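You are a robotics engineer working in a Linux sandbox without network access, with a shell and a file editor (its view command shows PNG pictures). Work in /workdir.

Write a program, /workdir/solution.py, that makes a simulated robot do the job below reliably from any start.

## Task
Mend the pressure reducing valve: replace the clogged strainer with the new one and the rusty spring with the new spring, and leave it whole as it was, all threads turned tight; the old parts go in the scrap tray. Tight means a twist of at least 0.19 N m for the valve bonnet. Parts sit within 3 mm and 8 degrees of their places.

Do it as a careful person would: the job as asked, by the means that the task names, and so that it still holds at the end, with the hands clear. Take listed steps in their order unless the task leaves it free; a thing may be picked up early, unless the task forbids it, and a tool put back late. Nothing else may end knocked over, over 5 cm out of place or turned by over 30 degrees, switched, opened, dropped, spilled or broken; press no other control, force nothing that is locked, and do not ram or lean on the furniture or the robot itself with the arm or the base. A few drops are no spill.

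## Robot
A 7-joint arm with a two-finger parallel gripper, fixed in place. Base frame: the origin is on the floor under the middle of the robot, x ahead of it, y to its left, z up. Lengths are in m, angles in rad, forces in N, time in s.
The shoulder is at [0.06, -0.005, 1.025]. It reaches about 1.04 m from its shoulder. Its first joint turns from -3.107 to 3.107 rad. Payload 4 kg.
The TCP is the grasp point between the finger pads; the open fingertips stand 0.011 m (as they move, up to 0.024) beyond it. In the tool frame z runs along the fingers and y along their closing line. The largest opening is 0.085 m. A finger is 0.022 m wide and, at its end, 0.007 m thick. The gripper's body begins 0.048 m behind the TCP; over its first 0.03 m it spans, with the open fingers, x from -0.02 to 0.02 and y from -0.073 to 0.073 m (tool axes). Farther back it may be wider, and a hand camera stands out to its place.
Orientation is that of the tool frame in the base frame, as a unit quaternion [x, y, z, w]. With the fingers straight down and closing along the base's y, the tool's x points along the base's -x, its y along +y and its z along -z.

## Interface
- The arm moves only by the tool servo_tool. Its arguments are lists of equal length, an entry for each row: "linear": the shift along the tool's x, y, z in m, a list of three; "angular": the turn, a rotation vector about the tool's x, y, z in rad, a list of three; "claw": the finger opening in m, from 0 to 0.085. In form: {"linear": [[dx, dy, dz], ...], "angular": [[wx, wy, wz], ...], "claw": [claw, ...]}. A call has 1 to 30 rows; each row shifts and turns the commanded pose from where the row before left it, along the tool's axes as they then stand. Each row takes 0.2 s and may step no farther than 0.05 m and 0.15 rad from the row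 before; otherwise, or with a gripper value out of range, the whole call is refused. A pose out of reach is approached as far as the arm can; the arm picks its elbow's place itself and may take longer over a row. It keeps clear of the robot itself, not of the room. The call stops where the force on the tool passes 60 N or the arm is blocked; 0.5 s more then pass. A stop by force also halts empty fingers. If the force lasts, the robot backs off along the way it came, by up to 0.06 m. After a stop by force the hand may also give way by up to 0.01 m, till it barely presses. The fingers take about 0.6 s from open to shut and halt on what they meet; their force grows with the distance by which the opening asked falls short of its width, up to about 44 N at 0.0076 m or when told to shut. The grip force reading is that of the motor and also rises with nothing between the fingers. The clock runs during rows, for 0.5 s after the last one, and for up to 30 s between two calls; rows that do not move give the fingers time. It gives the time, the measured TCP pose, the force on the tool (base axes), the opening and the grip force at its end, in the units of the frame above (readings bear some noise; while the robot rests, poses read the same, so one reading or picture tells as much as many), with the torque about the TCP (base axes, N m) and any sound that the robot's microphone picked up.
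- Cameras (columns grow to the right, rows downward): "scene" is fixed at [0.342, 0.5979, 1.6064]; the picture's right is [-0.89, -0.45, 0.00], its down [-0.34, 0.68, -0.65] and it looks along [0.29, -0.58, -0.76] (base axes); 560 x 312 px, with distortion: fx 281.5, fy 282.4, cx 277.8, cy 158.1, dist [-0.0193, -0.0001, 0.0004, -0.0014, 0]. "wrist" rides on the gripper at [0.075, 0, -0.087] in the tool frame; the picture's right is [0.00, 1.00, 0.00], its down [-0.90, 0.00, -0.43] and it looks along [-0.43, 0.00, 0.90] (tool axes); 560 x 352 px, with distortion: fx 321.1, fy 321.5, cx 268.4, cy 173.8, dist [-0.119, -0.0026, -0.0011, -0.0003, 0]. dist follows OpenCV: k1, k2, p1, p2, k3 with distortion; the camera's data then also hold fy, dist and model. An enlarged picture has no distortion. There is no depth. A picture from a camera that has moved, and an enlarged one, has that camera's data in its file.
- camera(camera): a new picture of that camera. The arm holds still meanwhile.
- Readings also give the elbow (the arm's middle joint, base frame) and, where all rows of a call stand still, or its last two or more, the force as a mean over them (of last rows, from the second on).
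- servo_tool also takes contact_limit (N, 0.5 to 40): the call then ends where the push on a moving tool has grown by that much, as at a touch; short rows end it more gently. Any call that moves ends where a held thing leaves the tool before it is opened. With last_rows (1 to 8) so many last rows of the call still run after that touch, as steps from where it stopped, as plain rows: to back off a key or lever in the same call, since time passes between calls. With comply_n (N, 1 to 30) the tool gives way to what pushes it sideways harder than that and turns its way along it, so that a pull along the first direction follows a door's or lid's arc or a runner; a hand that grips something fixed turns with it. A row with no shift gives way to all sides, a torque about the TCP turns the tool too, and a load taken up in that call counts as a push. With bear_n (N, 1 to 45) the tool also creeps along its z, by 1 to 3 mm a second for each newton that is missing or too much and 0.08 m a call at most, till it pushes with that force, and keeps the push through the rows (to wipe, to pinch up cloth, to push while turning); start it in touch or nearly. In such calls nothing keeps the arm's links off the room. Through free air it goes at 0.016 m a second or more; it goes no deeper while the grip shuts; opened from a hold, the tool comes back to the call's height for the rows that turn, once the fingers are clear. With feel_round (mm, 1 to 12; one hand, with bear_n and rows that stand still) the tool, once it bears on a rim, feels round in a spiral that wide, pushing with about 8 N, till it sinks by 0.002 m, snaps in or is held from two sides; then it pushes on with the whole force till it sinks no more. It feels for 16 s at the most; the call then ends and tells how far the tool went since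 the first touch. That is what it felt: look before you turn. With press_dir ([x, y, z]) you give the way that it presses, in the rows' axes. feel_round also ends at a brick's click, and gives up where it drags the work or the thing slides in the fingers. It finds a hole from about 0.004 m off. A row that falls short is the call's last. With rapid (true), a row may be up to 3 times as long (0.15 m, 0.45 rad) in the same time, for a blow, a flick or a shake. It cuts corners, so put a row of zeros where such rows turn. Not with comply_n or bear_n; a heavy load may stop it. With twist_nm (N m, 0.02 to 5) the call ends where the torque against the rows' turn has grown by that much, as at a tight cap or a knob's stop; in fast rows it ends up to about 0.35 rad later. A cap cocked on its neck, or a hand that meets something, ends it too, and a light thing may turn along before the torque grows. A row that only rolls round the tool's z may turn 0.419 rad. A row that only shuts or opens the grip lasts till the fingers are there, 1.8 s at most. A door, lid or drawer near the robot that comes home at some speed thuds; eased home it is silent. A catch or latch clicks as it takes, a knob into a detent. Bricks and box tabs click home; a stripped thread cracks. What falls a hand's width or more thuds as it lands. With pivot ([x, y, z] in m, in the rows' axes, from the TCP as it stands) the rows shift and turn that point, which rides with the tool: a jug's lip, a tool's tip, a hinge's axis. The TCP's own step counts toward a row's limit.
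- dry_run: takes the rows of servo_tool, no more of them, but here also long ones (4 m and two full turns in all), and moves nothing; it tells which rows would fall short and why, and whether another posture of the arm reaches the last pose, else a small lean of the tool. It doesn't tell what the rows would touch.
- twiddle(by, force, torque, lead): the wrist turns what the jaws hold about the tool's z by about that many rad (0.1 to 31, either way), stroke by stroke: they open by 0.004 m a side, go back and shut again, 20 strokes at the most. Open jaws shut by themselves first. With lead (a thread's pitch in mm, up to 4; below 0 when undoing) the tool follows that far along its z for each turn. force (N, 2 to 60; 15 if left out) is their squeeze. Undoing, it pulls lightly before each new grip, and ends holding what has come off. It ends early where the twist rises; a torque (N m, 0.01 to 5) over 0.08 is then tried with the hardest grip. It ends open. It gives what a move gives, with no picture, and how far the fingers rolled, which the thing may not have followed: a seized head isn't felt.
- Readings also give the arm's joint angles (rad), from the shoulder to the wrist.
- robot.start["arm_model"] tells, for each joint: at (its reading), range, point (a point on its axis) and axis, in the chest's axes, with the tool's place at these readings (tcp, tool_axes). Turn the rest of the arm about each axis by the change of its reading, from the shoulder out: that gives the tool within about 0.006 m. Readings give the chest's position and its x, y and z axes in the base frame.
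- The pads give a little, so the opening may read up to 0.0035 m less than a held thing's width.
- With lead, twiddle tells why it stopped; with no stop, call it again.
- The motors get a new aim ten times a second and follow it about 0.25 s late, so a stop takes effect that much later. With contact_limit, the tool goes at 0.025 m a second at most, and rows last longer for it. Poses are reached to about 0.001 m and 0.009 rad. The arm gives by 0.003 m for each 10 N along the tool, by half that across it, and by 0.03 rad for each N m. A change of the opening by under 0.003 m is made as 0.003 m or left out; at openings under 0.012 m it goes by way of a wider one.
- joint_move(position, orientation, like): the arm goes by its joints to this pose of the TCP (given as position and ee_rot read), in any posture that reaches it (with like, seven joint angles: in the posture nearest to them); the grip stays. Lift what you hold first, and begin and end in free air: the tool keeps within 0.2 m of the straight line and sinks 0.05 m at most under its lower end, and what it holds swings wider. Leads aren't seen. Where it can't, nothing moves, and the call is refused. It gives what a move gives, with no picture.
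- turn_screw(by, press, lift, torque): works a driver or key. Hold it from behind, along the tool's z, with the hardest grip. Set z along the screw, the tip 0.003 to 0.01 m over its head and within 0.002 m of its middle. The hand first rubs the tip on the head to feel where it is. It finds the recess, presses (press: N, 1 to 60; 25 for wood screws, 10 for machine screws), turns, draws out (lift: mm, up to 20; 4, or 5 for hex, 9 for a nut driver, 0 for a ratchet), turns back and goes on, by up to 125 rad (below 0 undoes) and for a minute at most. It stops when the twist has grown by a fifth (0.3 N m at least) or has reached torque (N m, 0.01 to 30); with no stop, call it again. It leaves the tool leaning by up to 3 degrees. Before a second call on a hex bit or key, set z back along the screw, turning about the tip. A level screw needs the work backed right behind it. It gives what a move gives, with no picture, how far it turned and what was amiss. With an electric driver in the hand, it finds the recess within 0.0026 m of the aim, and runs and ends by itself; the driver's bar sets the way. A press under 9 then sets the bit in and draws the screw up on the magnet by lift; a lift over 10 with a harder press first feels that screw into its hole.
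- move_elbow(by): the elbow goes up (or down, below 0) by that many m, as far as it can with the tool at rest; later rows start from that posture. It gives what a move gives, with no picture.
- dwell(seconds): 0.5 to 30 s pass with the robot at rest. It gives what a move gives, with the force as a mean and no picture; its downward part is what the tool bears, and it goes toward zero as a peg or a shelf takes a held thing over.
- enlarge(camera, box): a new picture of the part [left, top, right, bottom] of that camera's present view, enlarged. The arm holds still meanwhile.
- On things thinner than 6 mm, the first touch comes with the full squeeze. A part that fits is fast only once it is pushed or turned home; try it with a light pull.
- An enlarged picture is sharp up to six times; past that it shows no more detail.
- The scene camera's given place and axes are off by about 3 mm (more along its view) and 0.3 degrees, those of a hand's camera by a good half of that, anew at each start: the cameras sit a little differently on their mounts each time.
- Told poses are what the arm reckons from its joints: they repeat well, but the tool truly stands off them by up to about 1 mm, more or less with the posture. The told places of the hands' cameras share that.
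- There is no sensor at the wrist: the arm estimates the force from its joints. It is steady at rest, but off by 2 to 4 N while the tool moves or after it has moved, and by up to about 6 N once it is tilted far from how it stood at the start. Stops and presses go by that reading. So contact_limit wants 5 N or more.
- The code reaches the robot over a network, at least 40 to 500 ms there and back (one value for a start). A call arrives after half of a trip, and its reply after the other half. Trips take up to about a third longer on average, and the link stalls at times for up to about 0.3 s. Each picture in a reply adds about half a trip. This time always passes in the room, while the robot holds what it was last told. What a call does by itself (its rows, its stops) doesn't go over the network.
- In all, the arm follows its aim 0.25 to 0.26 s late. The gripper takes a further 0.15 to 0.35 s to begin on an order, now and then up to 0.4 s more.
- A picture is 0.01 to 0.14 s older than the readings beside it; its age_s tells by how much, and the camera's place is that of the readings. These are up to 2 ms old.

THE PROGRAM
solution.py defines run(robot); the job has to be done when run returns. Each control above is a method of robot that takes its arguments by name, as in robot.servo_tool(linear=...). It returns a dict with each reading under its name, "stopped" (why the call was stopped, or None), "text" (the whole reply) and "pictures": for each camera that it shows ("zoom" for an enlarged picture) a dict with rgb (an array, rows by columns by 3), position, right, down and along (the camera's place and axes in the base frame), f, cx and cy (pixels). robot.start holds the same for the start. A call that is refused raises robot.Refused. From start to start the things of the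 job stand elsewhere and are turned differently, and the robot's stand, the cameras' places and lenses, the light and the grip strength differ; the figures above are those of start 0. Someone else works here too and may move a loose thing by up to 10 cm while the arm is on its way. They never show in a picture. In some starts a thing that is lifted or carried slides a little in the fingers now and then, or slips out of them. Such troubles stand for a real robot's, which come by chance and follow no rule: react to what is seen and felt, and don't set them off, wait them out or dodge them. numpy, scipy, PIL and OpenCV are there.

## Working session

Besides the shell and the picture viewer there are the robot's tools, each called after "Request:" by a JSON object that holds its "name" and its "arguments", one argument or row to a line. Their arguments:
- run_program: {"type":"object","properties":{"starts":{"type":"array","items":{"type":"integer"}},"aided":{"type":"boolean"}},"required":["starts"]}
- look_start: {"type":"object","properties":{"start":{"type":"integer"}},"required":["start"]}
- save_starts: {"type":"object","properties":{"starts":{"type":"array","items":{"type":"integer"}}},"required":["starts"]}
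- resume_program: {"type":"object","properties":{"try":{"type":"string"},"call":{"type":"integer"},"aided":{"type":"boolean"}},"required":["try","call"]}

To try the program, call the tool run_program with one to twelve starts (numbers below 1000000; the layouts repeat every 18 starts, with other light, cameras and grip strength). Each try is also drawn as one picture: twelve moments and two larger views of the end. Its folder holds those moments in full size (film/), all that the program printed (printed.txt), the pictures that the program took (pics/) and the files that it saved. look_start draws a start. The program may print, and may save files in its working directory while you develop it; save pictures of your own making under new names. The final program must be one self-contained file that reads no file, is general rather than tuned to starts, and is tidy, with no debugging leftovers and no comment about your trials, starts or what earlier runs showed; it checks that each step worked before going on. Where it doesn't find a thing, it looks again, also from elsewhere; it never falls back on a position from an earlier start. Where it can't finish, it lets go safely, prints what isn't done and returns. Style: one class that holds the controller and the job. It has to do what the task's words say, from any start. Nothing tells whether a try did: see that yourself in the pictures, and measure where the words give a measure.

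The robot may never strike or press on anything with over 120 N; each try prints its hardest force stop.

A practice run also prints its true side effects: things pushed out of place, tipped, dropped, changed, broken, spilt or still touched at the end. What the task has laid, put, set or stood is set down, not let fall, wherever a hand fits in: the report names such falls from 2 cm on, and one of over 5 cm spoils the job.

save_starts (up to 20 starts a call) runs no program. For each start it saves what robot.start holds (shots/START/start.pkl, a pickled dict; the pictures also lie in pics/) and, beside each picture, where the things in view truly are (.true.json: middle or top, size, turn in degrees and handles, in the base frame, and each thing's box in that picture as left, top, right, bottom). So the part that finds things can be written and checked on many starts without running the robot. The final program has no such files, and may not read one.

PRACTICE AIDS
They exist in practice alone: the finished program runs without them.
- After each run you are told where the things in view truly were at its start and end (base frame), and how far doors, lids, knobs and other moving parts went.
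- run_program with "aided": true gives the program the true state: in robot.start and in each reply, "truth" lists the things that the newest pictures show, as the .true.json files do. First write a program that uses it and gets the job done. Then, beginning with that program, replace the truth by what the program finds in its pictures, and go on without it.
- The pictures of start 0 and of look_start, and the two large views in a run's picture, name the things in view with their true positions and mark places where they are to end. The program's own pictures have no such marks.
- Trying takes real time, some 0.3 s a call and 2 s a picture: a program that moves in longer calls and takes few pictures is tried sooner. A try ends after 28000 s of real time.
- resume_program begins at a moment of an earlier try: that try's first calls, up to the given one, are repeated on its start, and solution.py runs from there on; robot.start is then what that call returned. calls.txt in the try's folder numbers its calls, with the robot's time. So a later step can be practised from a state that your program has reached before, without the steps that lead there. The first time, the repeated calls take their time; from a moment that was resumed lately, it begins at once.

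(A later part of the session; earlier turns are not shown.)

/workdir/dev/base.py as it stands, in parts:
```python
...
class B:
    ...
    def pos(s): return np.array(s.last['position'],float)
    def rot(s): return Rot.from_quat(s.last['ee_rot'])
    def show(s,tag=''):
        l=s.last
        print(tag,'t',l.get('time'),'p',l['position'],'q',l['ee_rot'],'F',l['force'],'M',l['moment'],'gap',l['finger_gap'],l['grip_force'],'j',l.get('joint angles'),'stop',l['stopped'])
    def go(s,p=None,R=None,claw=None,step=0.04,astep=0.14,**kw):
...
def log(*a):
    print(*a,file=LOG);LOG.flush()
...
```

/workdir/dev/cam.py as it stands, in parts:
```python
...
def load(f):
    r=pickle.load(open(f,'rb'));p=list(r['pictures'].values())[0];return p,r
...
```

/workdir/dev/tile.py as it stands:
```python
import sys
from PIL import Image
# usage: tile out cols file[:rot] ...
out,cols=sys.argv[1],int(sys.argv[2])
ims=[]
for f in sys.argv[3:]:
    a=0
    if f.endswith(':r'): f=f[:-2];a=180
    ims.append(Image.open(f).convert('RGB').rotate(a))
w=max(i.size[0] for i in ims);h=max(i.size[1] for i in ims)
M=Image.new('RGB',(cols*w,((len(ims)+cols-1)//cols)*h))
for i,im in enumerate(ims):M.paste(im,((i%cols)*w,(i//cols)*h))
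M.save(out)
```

View /workdir/start0/pics/000_scene.png

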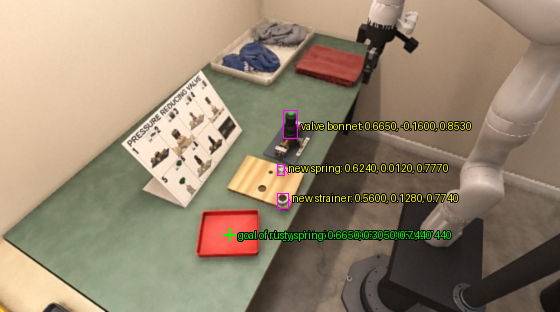

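View /workdir/start0/pics/000_wrist.png

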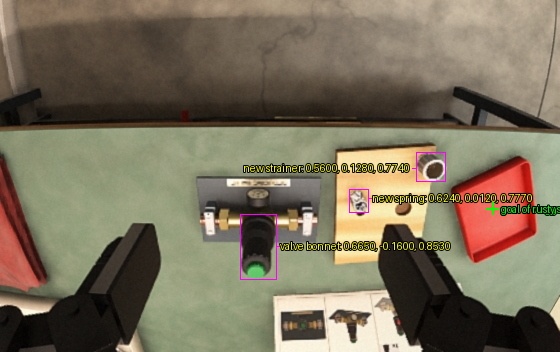

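```bash
cd /workdir; cat shots/0/pics/*wrist*.true.json | head -c 2500; echo; python3 - <<'E'
import pickle,json,glob
for i in range(18):
    d=pickle.load(open(f'shots/{i}/start.pkl','rb'))
    T={}
    for f in glob.glob(f'shots/{i}/pics/*.true.json'):
        j=json.load(open(f))
        L=j if isinstance(j,list) else j.get('things',j)
        for t in L: T[t['name']]=t
    print(i,d['position'],'|',' '.join('%s %s y%s t%s;'%(n[:11],T[n].get('centre'),T[n].get('yaw'),T[n].get('tilt')) for n in ['valve bonnet','new strainer','new spring','spares board','scrap tray','reducing valve leaflet'] if n in T))
print(d.keys()); print({k:(v if k!='rgb' else v.shape) for k,v in d['pictures']['wrist'].items()})
E
```

```text
{"time_s": 0.0, "things": [{"name": "new strainer", "centre": [0.56, 0.128, 0.774], "size": [0.037, 0.037, 0.034], "yaw": -139.0, "tilt": 0, "foot_top_z": [0.757, 0.791], "box": [416, 152, 445, 181]}, {"name": "new spring", "centre": [0.624, 0.012, 0.777], "size": [0.026, 0.025, 0.04], "yaw": 49.0, "tilt": 0, "foot_top_z": [0.757, 0.797], "box": [349, 189, 368, 212]}, {"name": "valve bonnet", "centre": [0.665, -0.16, 0.853], "size": [0.058, 0.058, 0.109], "yaw": -90.0, "tilt": 0, "foot_top_z": [0.798, 0.907], "box": [240, 214, 276, 279]}, {"name": "scrap", "top": [0.665, 0.305, 0.744], "size": [0.144, 0.184], "yaw": -62.0}]}
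0 [0.4221, -0.1416, 1.1634] | valve bonne [0.665, -0.16, 0.853] y-90.0 t0; new straine [0.56, 0.128, 0.774] y-139.0 t0; new spring [0.624, 0.012, 0.777] y49.0 t0;
1 [0.3765, -0.0087, 1.1633] | valve bonne [0.515, -0.21, 0.853] y-90.0 t0; new straine [0.406, 0.041, 0.774] y-30.0 t0; new spring [0.447, 0.125, 0.752] y-3.0 t90; spares boar [0.52, 0.018, 0.748] y-86.0 t0;
2 [0.3423, 0.2426, 1.0952] | valve bonne [0.565, -0.16, 0.853] y-90.0 t0; new straine [0.533, 0.127, 0.774] y102.0 t0; new spring [0.47, 0.041, 0.777] y146.0 t0; spares boar [0.57, 0.091, 0.748] y-87.0 t0; scrap tray [0.575, 0.308, 0.755] y-69.0 t0;
3 [0.4568, -0.0544, 1.0933] | valve bonne [0.615, -0.11, 0.853] y-90.0 t0; new straine [0.508, 0.126, 0.774] y-105.0 t0; new spring [0.504, 0.022, 0.752] y-10.0 t90; spares boar [0.606, 0.121, 0.748] y-98.0 t0;
4 [0.372, -0.0617, 1.1624] | valve bonne [0.565, -0.16, 0.853] y-90.0 t0; new straine [0.427, 0.085, 0.759] y-84.0 t90; new spring [0.518, 0.04, 0.777] y-84.0 t0;
5 [0.433, 0.1541, 1.171] | valve bonne [0.615, -0.16, 0.853] y-90.0 t0; new straine [0.567, 0.134, 0.774] y-82.0 t0; new spring [0.505, 0.039, 0.777] y93.0 t0;
6 [0.3456, -0.1486, 1.1889] | valve bonne [0.665, -0.11, 0.853] y-90.0 t0; new straine [0.567, 0.191, 0.774] y75.0 t0; new spring [0.573, 0.101, 0.777] y107.0 t0;
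7 [0.3385, 0.1648, 1.1678] | valve bonne [0.665, -0.26, 0.853] y-90.0 t0; new straine [0.633, -0.014, 0.774] y179.0 t0; new spring [0.569, -0.076, 0.777] y-38.0 t0;
8 [0.3361, 0.1687, 1.1394] | valve bonne [0.665, -0.21, 0.853] y-90.0 t0; new straine [0.59, 0.108, 0.774] y41.0 t0; new spring [0.631, -0.027, 0.777] y132.0 t0;
9 [0.3729, 0.269, 1.1298] | valve bonne [0.615, -0.21, 0.853] y-90.0 t0; new straine [0.507, 0.09, 0.774] y-3.0 t0; new spring [0.533, -0.055, 0.777] y-152.0 t0;
10 [0.4017, 0.2486, 1.0948] | valve bonne [0.515, -0.21, 0.853] y-90.0 t0; new straine [0.48, 0.047, 0.774] y105.0 t0; new spring [0.423, -0.002, 0.777] y116.0 t0; spares boar [0.527, 0.039, 0.748] y-85.0 t0; scrap tray [0.503, 0.259, 0.755] y-89.0 t0;
11 [0.3684, -0.0778, 1.1858] | valve bonne [0.665, -0.16, 0.853] y-90.0 t0; new straine [0.571, 0.144, 0.774] y-97.0 t0; new spring [0.629, 0.006, 0.777] y163.0 t0;
12 [0.3759, 0.0173, 1.1854] | valve bonne [0.615, -0.26, 0.853] y-90.0 t0; new straine [0.581, 0.049, 0.774] y119.0 t0; new spring [0.551, -0.058, 0.777] y-95.0 t0;
13 [0.4097, -0.1701, 1.1468] | valve bonne [0.515, -0.16, 0.853] y-90.0 t0; new straine [0.476, 0.104, 0.774] y-11.0 t0; new spring [0.415, 0.13, 0.777] y-16.0 t0;
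14 [0.2838, -0.2469, 1.1922] | valve bonne [0.665, -0.16, 0.853] y-90.0 t0; new straine [0.583, 0.071, 0.774] y5.0 t0; new spring [0.634, 0.013, 0.777] y-86.0 t0;
15 [0.4101, -0.0835, 1.1916] | valve bonne [0.515, -0.11, 0.853] y-90.0 t0; new straine [0.458, 0.153, 0.774] y150.0 t0; new spring [0.482, 0.028, 0.752] y4.0 t90;
16 [0.3642, -0.2882, 1.1536] | valve bonne [0.615, -0.21, 0.853] y-90.0 t0; new straine [0.567, 0.048, 0.774] y179.0 t0; new spring [0.514, -0.001, 0.777] y14.0 t0;
17 [0.4958, 0.1526, 1.1056] | valve bonne [0.715, -0.21, 0.853] y-90.0 t0; new straine [0.605, 0.07, 0.774] y-179.0 t0; new spring [0.669, 0.07, 0.777] y-111.0 t0; spares boar [0.72, 0.038, 0.748] y-95.0 t0; scrap tray [0.683, 0.27, 0.755] y-84.0 t0;
dict_keys(['stopped', 'text', 'time', 'position', 'ee_rot', 'force', 'moment', 'finger_gap', 'grip_force', 'joint angles', 'elbow', 'chest position', 'chest axes', 'pictures', 'arm_model'])
{'position': array([0.4203, 0.1528, 1.1918]), 'right': array([-6.0e-04,  1.0e+00,  1.8e-03]), 'down': array([ 9.021e-01, -2.000e-04,  4.314e-01]), 'along': array([ 0.4314,  0.0019, -0.9021]), 'f': 321.1, 'cx': 268.4, 'cy': 173.8, 'fy': 321.5, 'dist': array([-0.119 , -0.0026, -0.0011, -0.0003,  0.    ]), 'model': 'radial', 'age_s': 0.04, 'rgb': (352, 560, 3)}
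```

View /workdir/dev/m_wrist0.png

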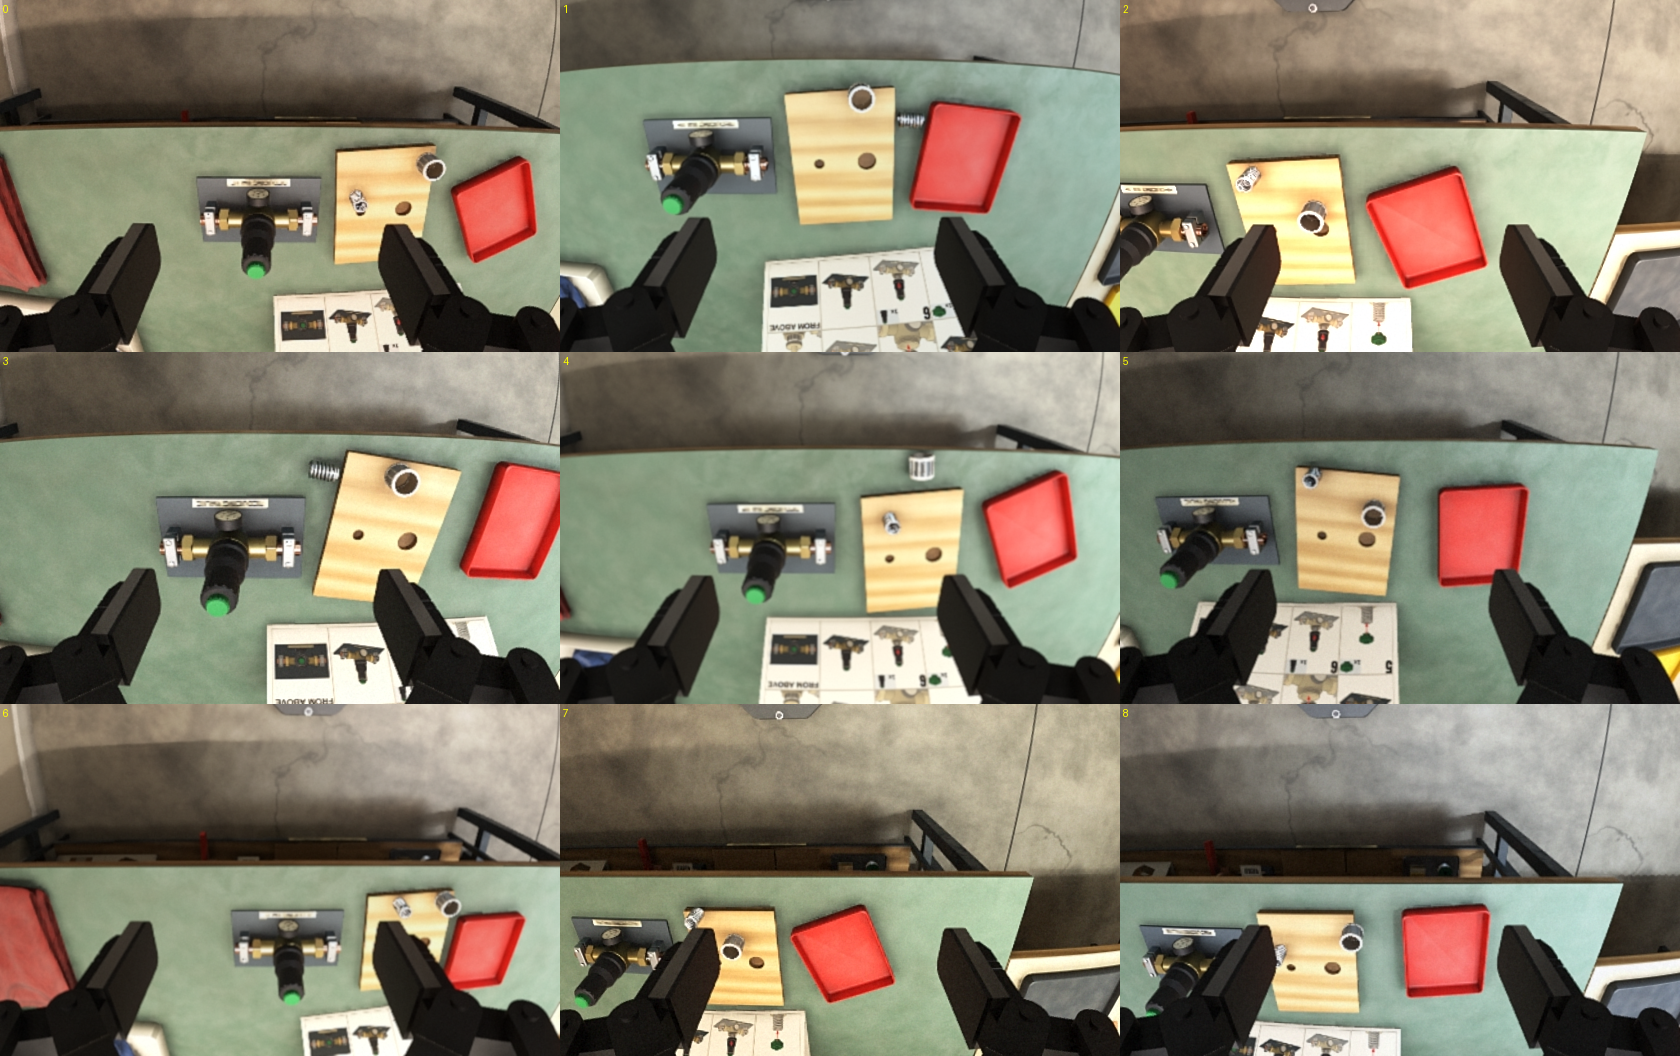

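View /workdir/dev/m_scene0.png

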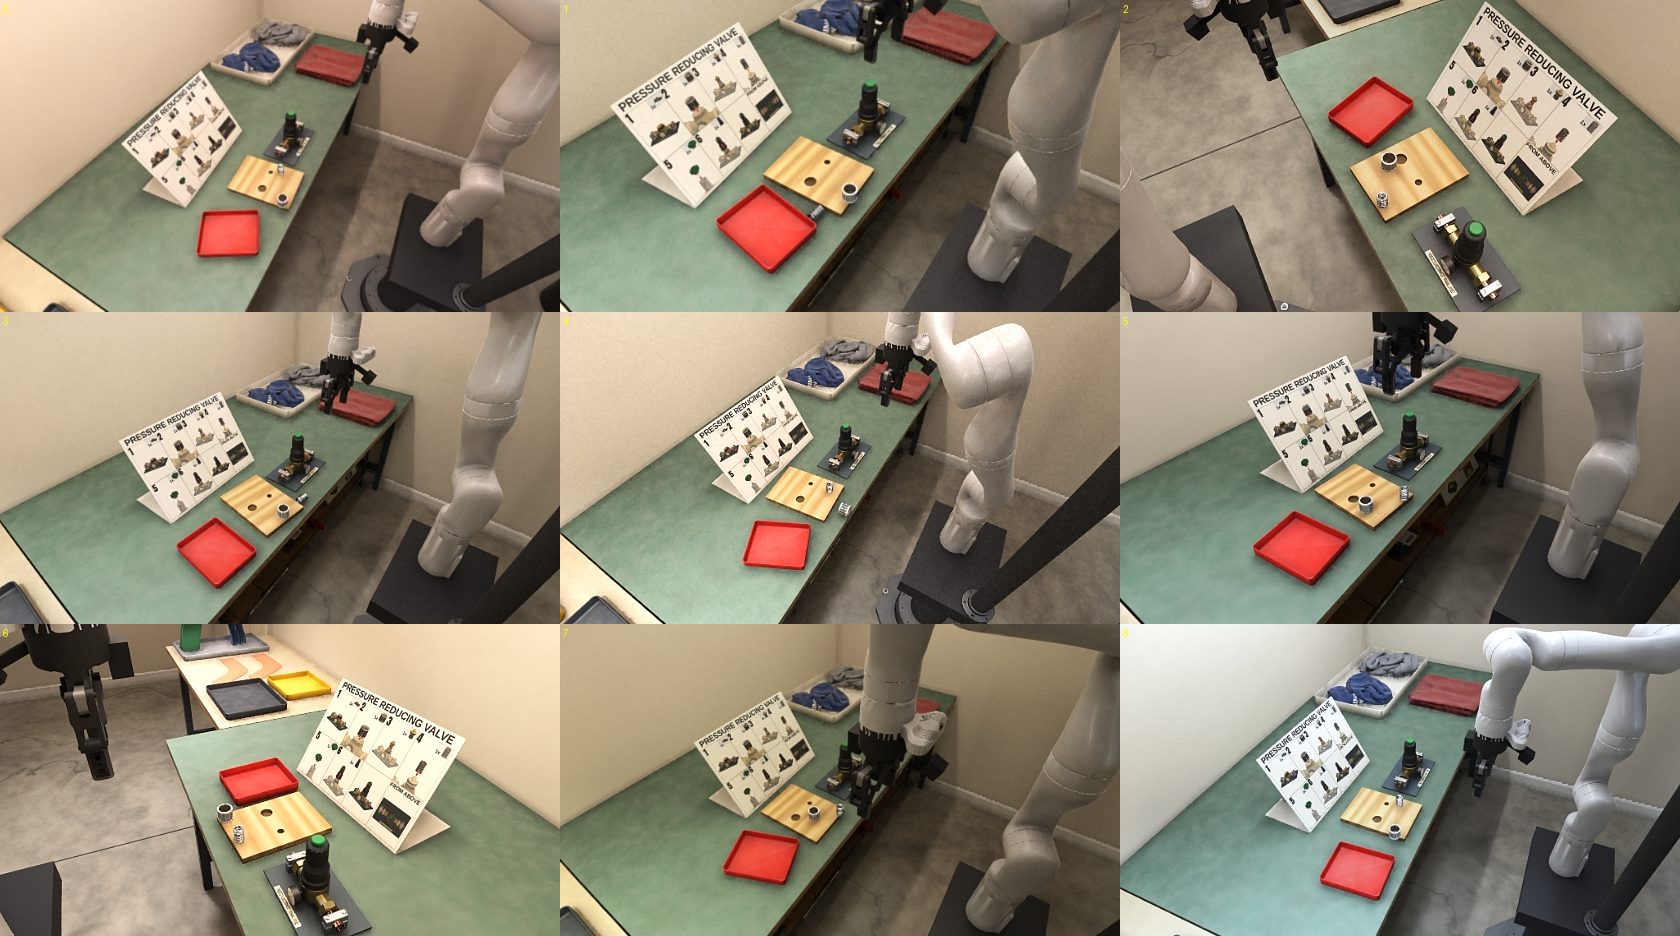

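```bash
cd /workdir/runs; ls 017_start5 009_start2 010_start2 | tr '\n' ' '; python3 ../dev/tile.py ../dev/a.png 3 017_start{0,5,6,7,8,9}/h_spring.png 017_start{0,5,6}/h_strainer.png 017_start{0,5,6}/c1_spring.png; python3 ../dev/tile.py ../dev/b.png 3 009_start2/h_{plate,rusty,cart,clog,body}.png 009_start2/held_*.png 010_start2/h_{cart2,plate2}.png
```

```text
009_start2: calls.txt film film.png h_body.pkl h_body.png h_cart.pkl h_cart.png h_clog.pkl h_clog.png h_plate.pkl h_plate.png h_rusty.pkl h_rusty.png held_cartridge.pkl held_cartridge.png held_clogged.pkl held_clogged.png held_rusty_spring.pkl held_rusty_spring.png held_spring_plate.pkl held_spring_plate.png log.txt pics printed.txt s_cart.pkl s_cart.png s_cartz.pkl s_cartz.png s_plate.pkl s_plate.png s_platez.pkl s_platez.png solution.py  010_start2: calls.txt film film.png h_bon.pkl h_bon.png h_cart2.pkl h_cart2.png h_plate2.pkl h_plate2.png h_spr.pkl h_spr.png h_str.pkl h_str.png held_bon.pkl held_bon.png held_cartridge.pkl held_cartridge.png held_new_spring.pkl held_new_spring.png held_new_strainer.pkl held_new_strainer.png held_spring_plate.pkl held_spring_plate.png i_spr.pkl i_spr.png i_str.pkl i_str.png log.txt pics printed.txt s_bon.pkl s_bon.png s_bonz.pkl s_bonz.png s_cart.pkl s_cart.png s_cartz.pkl s_cartz.png s_plate.pkl s_plate.png s_platez.pkl s_platez.png s_spr.pkl s_spr.png s_sprz.pkl s_sprz.png s_str.pkl s_str.png s_strz.pkl s_strz.png solution.py  017_start5: c0_spring.pkl c0_spring.png c0_strainer.pkl c0_strainer.png c1_spring.pkl c1_spring.png c1_strainer.pkl c1_strainer.png calls.txt film film.png g_spring.pkl g_spring.png g_strainer.pkl g_strainer.png h_spring.pkl h_spring.png h_strainer.pkl h_strainer.png log.txt pics printed.txt solution.py wide.pkl wide.png 
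```

View /workdir/dev/a.png

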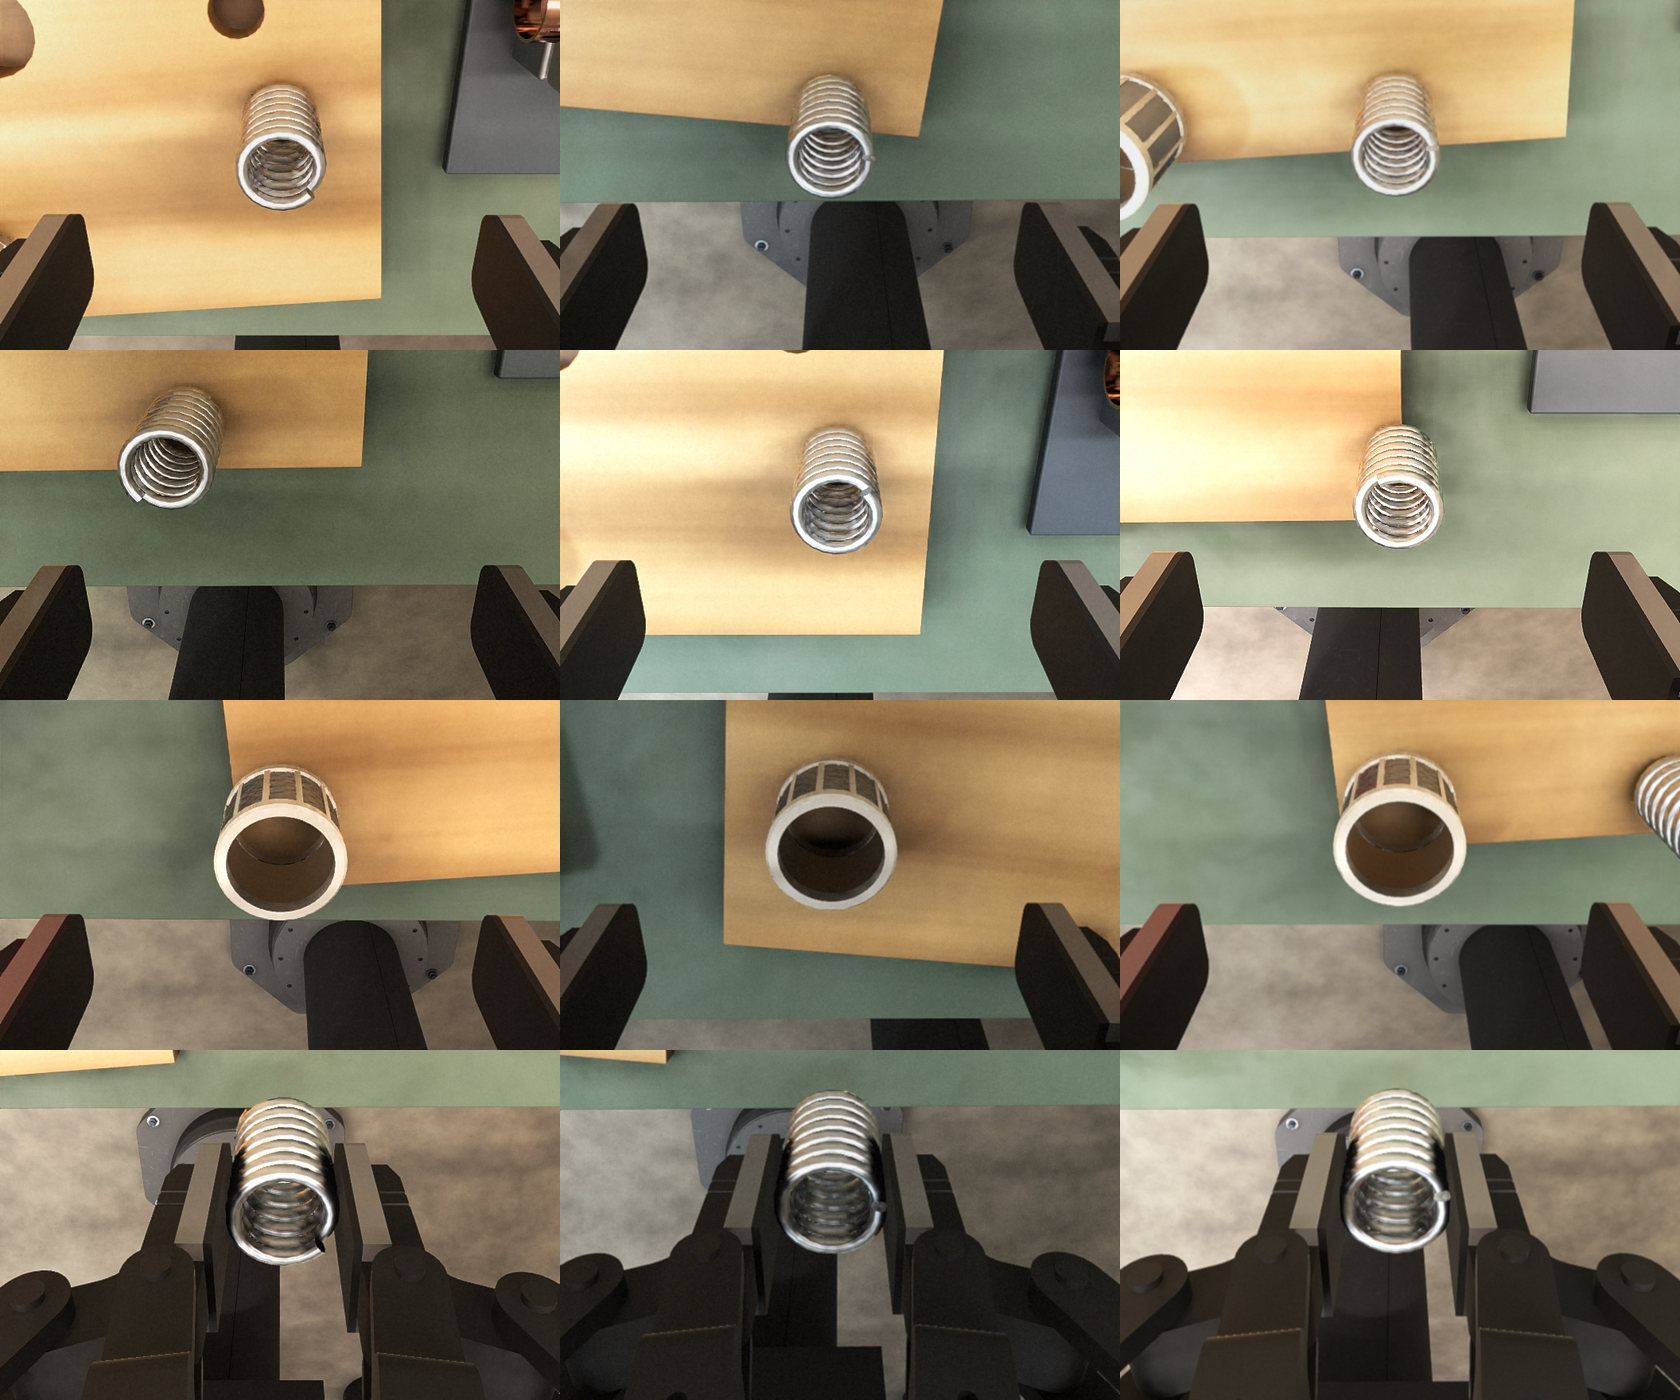

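View /workdir/dev/b.png

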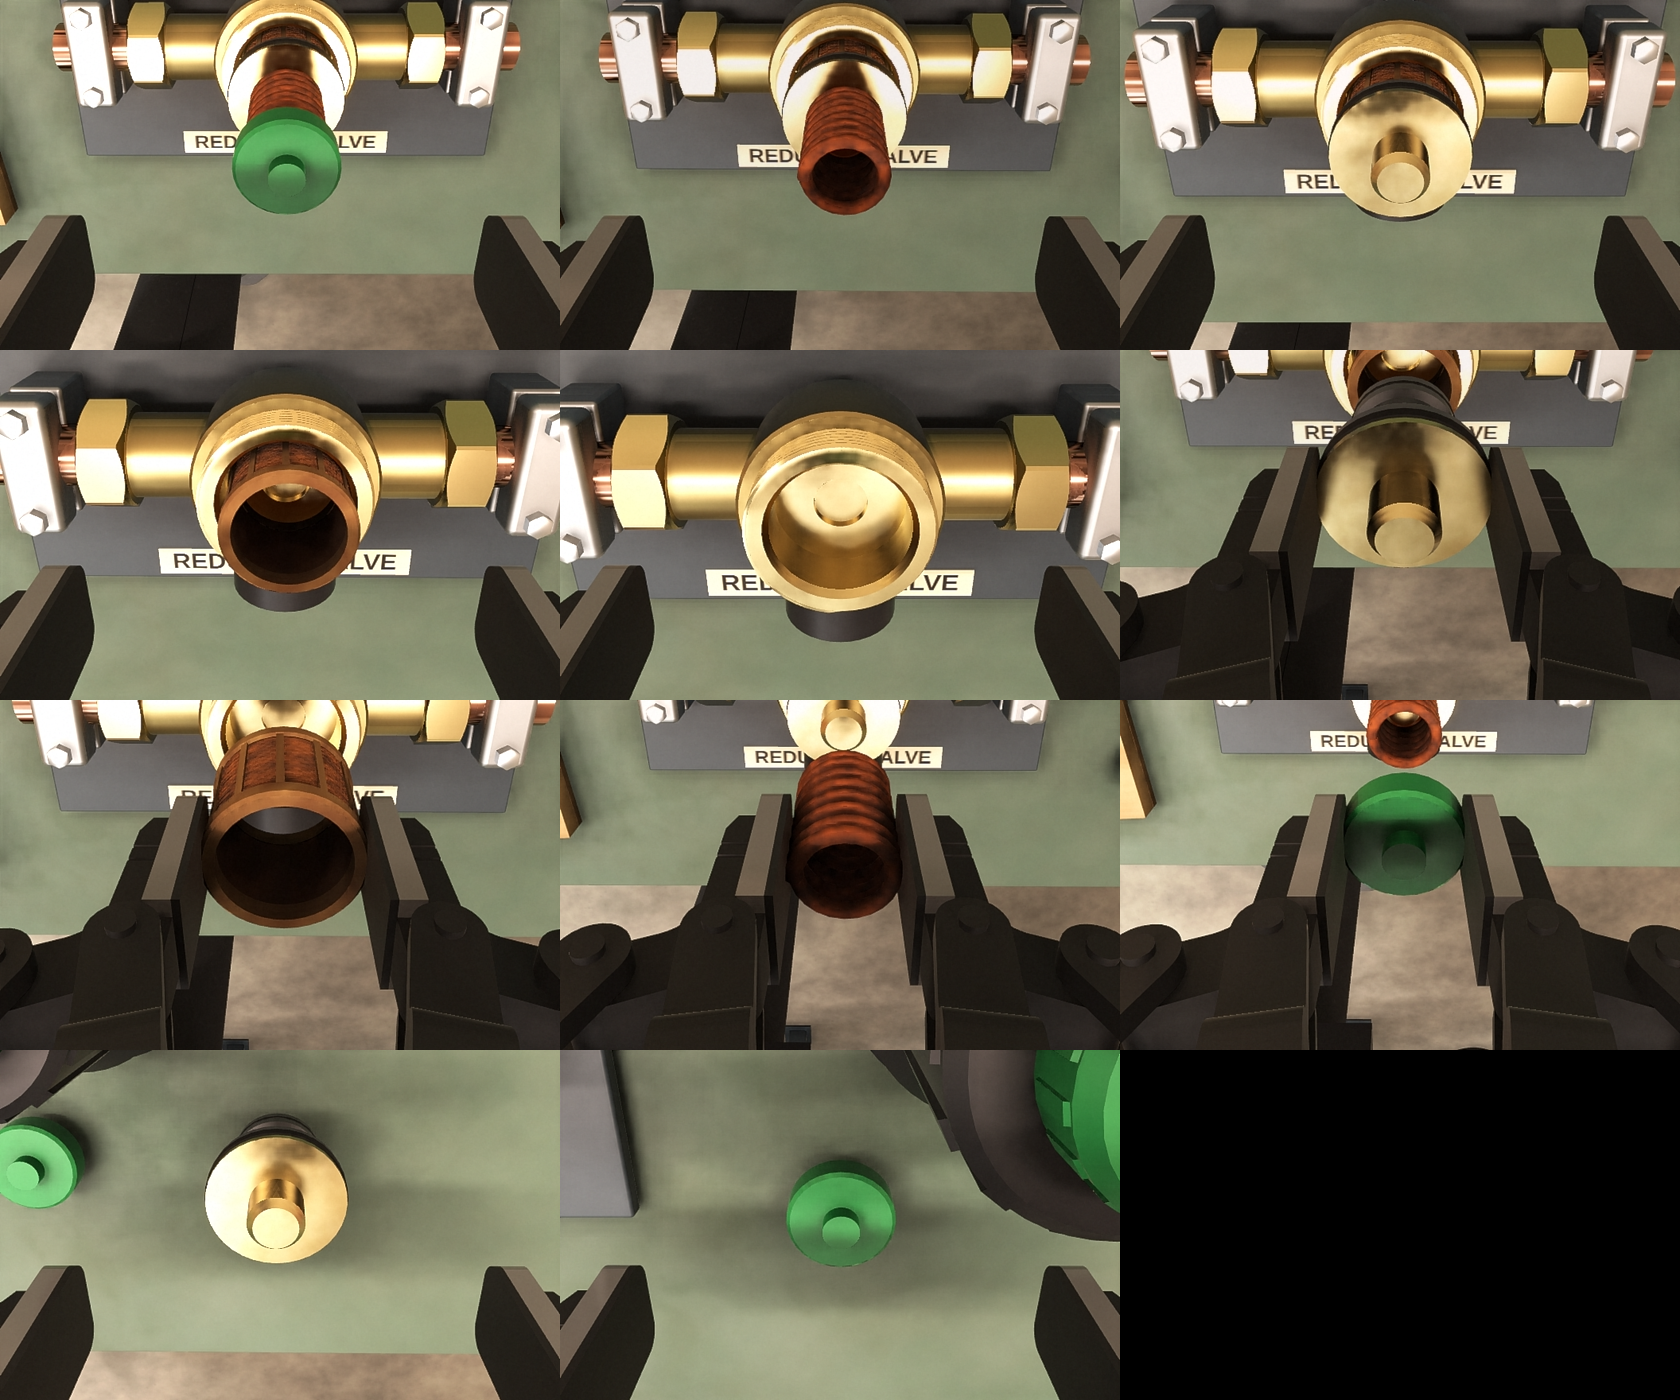

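```bash
cd /workdir; cat > dev/e12.py <<'E'
import pickle
def TR(psi,lam): return Rot.from_euler('ZYX',[psi,-lam,np.pi])
def run(robot):
    b=B(robot); S=robot.start; pics=[]
    w=S['pictures']['wrist']; R0=b.rot()
    mount=R0.inv().apply(w['position']-b.pos()); ax=R0.inv().apply([w['right'],w['down'],w['along']])
    log(mount.round(4),ax.round(3).tolist(),w['f'],w['cx'],w['cy'],w['dist'])
    T={}
    def snap(tag,target=None,half=0.05):
        if target is None: box=[0,0,560,352]
        else:
            q=ax@(b.rot().inv().apply(np.array(target)-b.pos())-mount)
            u,v=w['cx']+w['f']*q[0]/q[2],w['cy']+w['f']*q[1]/q[2];h=w['f']*half/q[2]
            box=[int(max(0,u-h*1.59)),int(max(0,v-h)),int(min(560,u+h*1.59)),int(min(352,v+h))]
        r=robot.enlarge(camera='wrist',box=box)
        for t in r['truth']: T[t['name']]=t
        pics.append(dict(tag=tag,box=box,pic=r['pictures']['zoom'],truth=r['truth'],pos=b.pos(),rot=b.last['ee_rot'],gap=b.last['finger_gap']))
    b.last=robot.joint_move(position=[0.45,0,1.15],orientation=[1,0,0,0],like=[0,0.3,0,1.3,0,1.5,0])
    lean=np.radians(25.5)
    b.go([0.47,-0.1,1.14],TR(0,lean));snap('first')
    v=T['valve bonnet']['centre']
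    for y in (-0.45,-0.15,0.15,0.42):
        b.go([v[0]-0.09,y,1.14],TR(0,lean));b.show('survey');snap('survey')
    for n in ('new strainer','new spring'):
        c=np.array(T[n]['centre'])
        b.go([c[0]-0.03,c[1],max(b.pos()[2],0.96)],TR(0,lean));b.go([c[0]-0.03,c[1],0.96],TR(0,lean));snap('over '+n,c,0.06)
        b.go([c[0],c[1],0.96],TR(0,0));b.go([c[0],c[1],0.85],TR(0,0));snap('hover '+n,c,0.045);snap('wide '+n)
        b.go([c[0],c[1],0.96],TR(0,0))
    for a in (0,1.2,2.4,1.2,0,-1.2,-2.4):
        az=np.arctan2(v[1],v[0]-0.06)
        b.go([v[0],v[1],0.96],TR(az+a,0))
        if a in (0,2.4,-2.4) and not any(p['tag']=='bonnet %.1f'%a for p in pics):
            b.go([v[0],v[1],0.95],TR(az+a,0));snap('bonnet %.1f'%a,[v[0],v[1],0.89],0.04)
    b.go([v[0],v[1],0.96],TR(az-1.2,0));b.go([v[0]-0.075,v[1],0.96],TR(0,0));snap('bonnet top',[v[0],v[1],0.89],0.04)
    for t in T.values(): log(t)
    pickle.dump(dict(pics=pics,start=S),open('data.pkl','wb'))
E
cat dev/base.py dev/e12.py > solution.py
```

```text
(no output)
```

Request:
{"name": "run_program", "arguments": {
  "starts": [0,1,2,3,4,5,6,7,8],
  "aided": true
}}

```text
start 0: the program ran to its end; ended at 66 s after 43 calls; force stops 0; side effects: none; picture: runs/018_start0/film.png
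truly, at the start (base frame, m): new strainer middle [0.56, 0.128, 0.774], turned -139.0 degrees; new spring middle [0.624, 0.012, 0.777], turned 49.0 degrees; valve bonnet middle [0.665, -0.16, 0.853], turned -90.0 degrees; scrap top [0.665, 0.305, 0.744], turned -62.0 degrees
truly, at the end (base frame, m): new strainer middle [0.605, 0.084, 0.774], turned -169.0 degrees; new spring middle [0.624, 0.012, 0.777], turned 49.0 degrees; valve bonnet middle [0.665, -0.16, 0.853], turned -90.0 degrees; scrap top [0.665, 0.305, 0.744], turned -62.0 degrees; reducing valve stand middle [0.665, -0.16, 0.775], turned -90.0 degrees; spares board middle [0.656, 0.066, 0.748], turned -85.0 degrees

start 1: the program ran to its end; ended at 63 s after 43 calls; force stops 0; side effects: none; picture: runs/018_start1/film.png
truly, at the start (base frame, m): new strainer middle [0.406, 0.041, 0.774], turned -30.0 degrees; new spring middle [0.447, 0.125, 0.752], turned -3.0 degrees; valve bonnet middle [0.515, -0.21, 0.853], turned -90.0 degrees; scrap top [0.517, 0.223, 0.744], turned -95.0 degrees; spares board middle [0.52, 0.018, 0.748], turned -86.0 degrees
truly, at the end (base frame, m): new strainer middle [0.406, 0.041, 0.774], turned -30.0 degrees; new spring middle [0.447, 0.125, 0.752], turned -3.0 degrees; valve bonnet middle [0.515, -0.21, 0.853], turned -90.0 degrees; scrap top [0.517, 0.223, 0.744], turned -95.0 degrees; reducing valve stand middle [0.515, -0.21, 0.775], turned -90.0 degrees; spares board middle [0.52, 0.018, 0.748], turned -86.0 degrees

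start 2: the program ran to its end; ended at 65 s after 43 calls; force stops 0; side effects: none; picture: runs/018_start2/film.png
truly, at the start (base frame, m): new strainer middle [0.533, 0.127, 0.774], turned 102.0 degrees; new spring middle [0.47, 0.041, 0.777], turned 146.0 degrees; valve bonnet middle [0.565, -0.16, 0.853], turned -90.0 degrees; scrap top [0.575, 0.308, 0.744], turned -69.0 degrees; scrap tray middle [0.575, 0.308, 0.755], turned -69.0 degrees; spares board middle [0.57, 0.091, 0.748], turned -87.0 degrees
truly, at the end (base frame, m): new strainer middle [0.533, 0.127, 0.774], turned 102.0 degrees; new spring middle [0.47, 0.041, 0.777], turned 146.0 degrees; valve bonnet middle [0.565, -0.16, 0.853], turned -90.0 degrees; reducing valve stand middle [0.565, -0.16, 0.775], turned -90.0 degrees; spares board middle [0.57, 0.091, 0.748], turned -87.0 degrees; reducing valve leaflet middle [0.835, 0.075, 0.873], turned -89.0 degrees

start 3: the program ran to its end; ended at 62 s after 43 calls; force stops 0; side effects: none; picture: runs/018_start3/film.png
truly, at the start (base frame, m): new strainer middle [0.508, 0.126, 0.774], turned -105.0 degrees; new spring middle [0.504, 0.022, 0.752], turned -10.0 degrees; valve bonnet middle [0.615, -0.11, 0.853], turned -90.0 degrees; scrap top [0.584, 0.352, 0.744], turned -95.0 degrees; reducing valve stand middle [0.615, -0.11, 0.775], turned -90.0 degrees; spares board middle [0.606, 0.121, 0.748], turned -98.0 degrees
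truly, at the end (base frame, m): new strainer middle [0.508, 0.126, 0.774], turned -105.0 degrees; new spring middle [0.504, 0.022, 0.752], turned -10.0 degrees; valve bonnet middle [0.615, -0.11, 0.853], turned -90.0 degrees; scrap top [0.584, 0.352, 0.744], turned -95.0 degrees; reducing valve stand middle [0.615, -0.11, 0.775], turned -90.0 degrees; spares board middle [0.606, 0.121, 0.748], turned -98.0 degrees; reducing valve leaflet middle [0.881, 0.156, 0.873], turned -89.0 degrees

start 4: the program ran to its end; ended at 71 s after 43 calls; force stops 0; side effects: none; picture: runs/018_start4/film.png
truly, at the start (base frame, m): new strainer middle [0.427, 0.085, 0.759], turned -84.0 degrees; new spring middle [0.518, 0.04, 0.777], turned -84.0 degrees; valve bonnet middle [0.565, -0.16, 0.853], turned -90.0 degrees; scrap top [0.546, 0.309, 0.744], turned -64.0 degrees
truly, at the end (base frame, m): new strainer middle [0.427, 0.085, 0.759], turned -84.0 degrees; new spring middle [0.518, 0.04, 0.777], turned -84.0 degrees; valve bonnet middle [0.565, -0.16, 0.853], turned -90.0 degrees; scrap top [0.546, 0.309, 0.744], turned -64.0 degrees; reducing valve stand middle [0.565, -0.16, 0.775], turned -90.0 degrees; spares board middle [0.594, 0.088, 0.748], turned -84.0 degrees; reducing valve leaflet middle [0.841, 0.022, 0.873], turned -90.0 degrees

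start 5: the program ran to its end; ended at 64 s after 43 calls; force stops 0; side effects: none; picture: runs/018_start5/film.png
truly, at the start (base frame, m): new strainer middle [0.567, 0.134, 0.774], turned -82.0 degrees; new spring middle [0.505, 0.039, 0.777], turned 93.0 degrees; valve bonnet middle [0.615, -0.16, 0.853], turned -90.0 degrees; scrap top [0.621, 0.323, 0.744], turned -86.0 degrees
truly, at the end (base frame, m): new strainer middle [0.567, 0.134, 0.774], turned -82.0 degrees; new spring middle [0.505, 0.039, 0.777], turned 93.0 degrees; valve bonnet middle [0.615, -0.16, 0.853], turned -90.0 degrees; scrap top [0.621, 0.323, 0.744], turned -86.0 degrees; reducing valve stand middle [0.615, -0.16, 0.775], turned -90.0 degrees; spares board middle [0.621, 0.08, 0.748], turned -96.0 degrees; reducing valve leaflet middle [0.875, -0.034, 0.873], turned -89.0 degrees

start 6: the program ran to its end; ended at 59 s after 43 calls; force stops 0; side effects: none; picture: runs/018_start6/film.png
truly, at the start (base frame, m): new strainer middle [0.567, 0.191, 0.774], turned 75.0 degrees; new spring middle [0.573, 0.101, 0.777], turned 107.0 degrees; valve bonnet middle [0.665, -0.11, 0.853], turned -90.0 degrees; scrap top [0.704, 0.321, 0.744], turned -87.0 degrees
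truly, at the end (base frame, m): new strainer middle [0.567, 0.191, 0.774], turned 75.0 degrees; new spring middle [0.573, 0.101, 0.777], turned 107.0 degrees; valve bonnet middle [0.665, -0.11, 0.853], turned -90.0 degrees; reducing valve stand middle [0.665, -0.11, 0.775], turned -90.0 degrees; spares board middle [0.674, 0.134, 0.748], turned -86.0 degrees

start 7: the program ran to its end; ended at 66 s after 43 calls; force stops 0; side effects: none; picture: runs/018_start7/film.png
truly, at the start (base frame, m): new strainer middle [0.633, -0.014, 0.774], turned 179.0 degrees; new spring middle [0.569, -0.076, 0.777], turned -38.0 degrees; valve bonnet middle [0.665, -0.26, 0.853], turned -90.0 degrees; scrap top [0.67, 0.197, 0.744], turned -68.0 degrees
truly, at the end (base frame, m): new strainer middle [0.633, -0.014, 0.774], turned 179.0 degrees; new spring middle [0.569, -0.076, 0.777], turned -38.0 degrees; valve bonnet middle [0.665, -0.26, 0.853], turned -90.0 degrees; scrap top [0.67, 0.197, 0.744], turned -68.0 degrees; reducing valve stand middle [0.665, -0.26, 0.775], turned -90.0 degrees; spares board middle [0.686, -0.018, 0.748], turned -89.0 degrees; reducing valve leaflet middle [0.938, -0.094, 0.873], turned -88.0 degrees

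start 8: the program ran to its end; ended at 60 s after 43 calls; force stops 0; side effects: none; picture: runs/018_start8/film.png
truly, at the start (base frame, m): new strainer middle [0.59, 0.108, 0.774], turned 41.0 degrees; new spring middle [0.631, -0.027, 0.777], turned 132.0 degrees; valve bonnet middle [0.665, -0.21, 0.853], turned -90.0 degrees; scrap top [0.64, 0.274, 0.744], turned -86.0 degrees
truly, at the end (base frame, m): new strainer middle [0.59, 0.108, 0.774], turned 41.0 degrees; new spring middle [0.631, -0.027, 0.777], turned 132.0 degrees; valve bonnet middle [0.665, -0.21, 0.853], turned -90.0 degrees; scrap top [0.64, 0.274, 0.744], turned -86.0 degrees; reducing valve stand middle [0.665, -0.21, 0.775], turned -90.0 degrees; spares board middle [0.675, 0.025, 0.748], turned -90.0 degrees; reducing valve leaflet middle [0.948, -0.016, 0.873], turned -92.0 degrees
```

Request:
{"name": "run_program", "arguments": {
  "starts": [9,10,12,13,15,17],
  "aided": true
}}

```text
start 9: the program ran to its end; ended at 60 s after 43 calls; force stops 0; side effects: none; picture: runs/019_start9/film.png
truly, at the start (base frame, m): new strainer middle [0.507, 0.09, 0.774], turned -3.0 degrees; new spring middle [0.533, -0.055, 0.777], turned -152.0 degrees; valve bonnet middle [0.615, -0.21, 0.853], turned -90.0 degrees; scrap top [0.63, 0.254, 0.744], turned -74.0 degrees
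truly, at the end (base frame, m): new strainer middle [0.507, 0.09, 0.774], turned -3.0 degrees; new spring middle [0.533, -0.055, 0.777], turned -152.0 degrees; valve bonnet middle [0.615, -0.21, 0.853], turned -90.0 degrees; scrap top [0.63, 0.254, 0.744], turned -74.0 degrees; reducing valve stand middle [0.615, -0.21, 0.775], turned -90.0 degrees; spares board middle [0.627, 0.03, 0.748], turned -89.0 degrees

start 10: the program ran to its end; ended at 67 s after 43 calls; force stops 0; side effects: none; picture: runs/019_start10/film.png
truly, at the start (base frame, m): new strainer middle [0.48, 0.047, 0.774], turned 105.0 degrees; new spring middle [0.423, -0.002, 0.777], turned 116.0 degrees; valve bonnet middle [0.515, -0.21, 0.853], turned -90.0 degrees; scrap top [0.503, 0.259, 0.744], turned -89.0 degrees; scrap tray middle [0.503, 0.259, 0.755], turned -89.0 degrees; spares board middle [0.527, 0.039, 0.748], turned -85.0 degrees
truly, at the end (base frame, m): new strainer middle [0.48, 0.047, 0.774], turned 105.0 degrees; new spring middle [0.423, -0.002, 0.777], turned 116.0 degrees; valve bonnet middle [0.515, -0.21, 0.853], turned -90.0 degrees; reducing valve stand middle [0.515, -0.21, 0.775], turned -90.0 degrees; spares board middle [0.527, 0.039, 0.748], turned -85.0 degrees; reducing valve leaflet middle [0.792, 0.031, 0.873], turned -91.0 degrees

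start 12: the program ran to its end; ended at 57 s after 43 calls; force stops 0; side effects: none; picture: runs/019_start12/film.png
truly, at the start (base frame, m): new strainer middle [0.581, 0.049, 0.774], turned 119.0 degrees; new spring middle [0.551, -0.058, 0.777], turned -95.0 degrees; valve bonnet middle [0.615, -0.26, 0.853], turned -90.0 degrees; scrap top [0.635, 0.218, 0.744], turned -87.0 degrees
truly, at the end (base frame, m): new strainer middle [0.581, 0.049, 0.774], turned 119.0 degrees; new spring middle [0.551, -0.058, 0.777], turned -95.0 degrees; valve bonnet middle [0.615, -0.26, 0.853], turned -90.0 degrees; reducing valve stand middle [0.615, -0.26, 0.775], turned -90.0 degrees; spares board middle [0.634, -0.025, 0.748], turned -95.0 degrees; reducing valve leaflet middle [0.923, -0.087, 0.873], turned -85.0 degrees

start 13: the program ran to its end; ended at 78 s after 43 calls; force stops 0; side effects: none; picture: runs/019_start13/film.png
truly, at the start (base frame, m): new strainer middle [0.476, 0.104, 0.774], turned -11.0 degrees; new spring middle [0.415, 0.13, 0.777], turned -16.0 degrees; valve bonnet middle [0.515, -0.16, 0.853], turned -90.0 degrees; scrap top [0.471, 0.29, 0.744], turned -91.0 degrees; reducing valve stand middle [0.515, -0.16, 0.775], turned -90.0 degrees
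truly, at the end (base frame, m): new strainer middle [0.476, 0.104, 0.774], turned -11.0 degrees; new spring middle [0.415, 0.13, 0.777], turned -16.0 degrees; valve bonnet middle [0.515, -0.16, 0.853], turned -90.0 degrees; scrap top [0.471, 0.29, 0.744], turned -91.0 degrees; reducing valve stand middle [0.515, -0.16, 0.775], turned -90.0 degrees; spares board middle [0.523, 0.087, 0.748], turned -85.0 degrees

start 15: the program ran to its end; ended at 63 s after 43 calls; force stops 0; side effects: none; picture: runs/019_start15/film.png
truly, at the start (base frame, m): new strainer middle [0.458, 0.153, 0.774], turned 150.0 degrees; new spring middle [0.482, 0.028, 0.752], turned 4.0 degrees; valve bonnet middle [0.515, -0.11, 0.853], turned -90.0 degrees; scrap top [0.474, 0.367, 0.744], turned -95.0 degrees; reducing valve stand middle [0.515, -0.11, 0.775], turned -90.0 degrees
truly, at the end (base frame, m): new strainer middle [0.458, 0.153, 0.774], turned 150.0 degrees; new spring middle [0.482, 0.028, 0.752], turned 4.0 degrees; valve bonnet middle [0.515, -0.11, 0.853], turned -90.0 degrees; scrap top [0.474, 0.367, 0.744], turned -95.0 degrees; reducing valve stand middle [0.515, -0.11, 0.775], turned -90.0 degrees; spares board middle [0.502, 0.137, 0.748], turned -93.0 degrees; reducing valve leaflet middle [0.809, 0.017, 0.873], turned -75.0 degrees

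start 17: the program ran to its end; ended at 66 s after 43 calls; force stops 0; side effects: none; picture: runs/019_start17/film.png
truly, at the start (base frame, m): new strainer middle [0.605, 0.07, 0.774], turned -179.0 degrees; new spring middle [0.669, 0.07, 0.777], turned -111.0 degrees; valve bonnet middle [0.715, -0.21, 0.853], turned -90.0 degrees; scrap top [0.683, 0.27, 0.744], turned -84.0 degrees; scrap tray middle [0.683, 0.27, 0.755], turned -84.0 degrees; spares board middle [0.72, 0.038, 0.748], turned -95.0 degrees
truly, at the end (base frame, m): new strainer middle [0.605, 0.07, 0.774], turned -179.0 degrees; new spring middle [0.669, 0.07, 0.777], turned -111.0 degrees; valve bonnet middle [0.715, -0.21, 0.853], turned -90.0 degrees; scrap top [0.683, 0.27, 0.744], turned -84.0 degrees; reducing valve stand middle [0.715, -0.21, 0.775], turned -90.0 degrees; spares board middle [0.72, 0.038, 0.748], turned -95.0 degrees; reducing valve leaflet middle [0.991, -0.008, 0.873], turned -91.0 degrees
```

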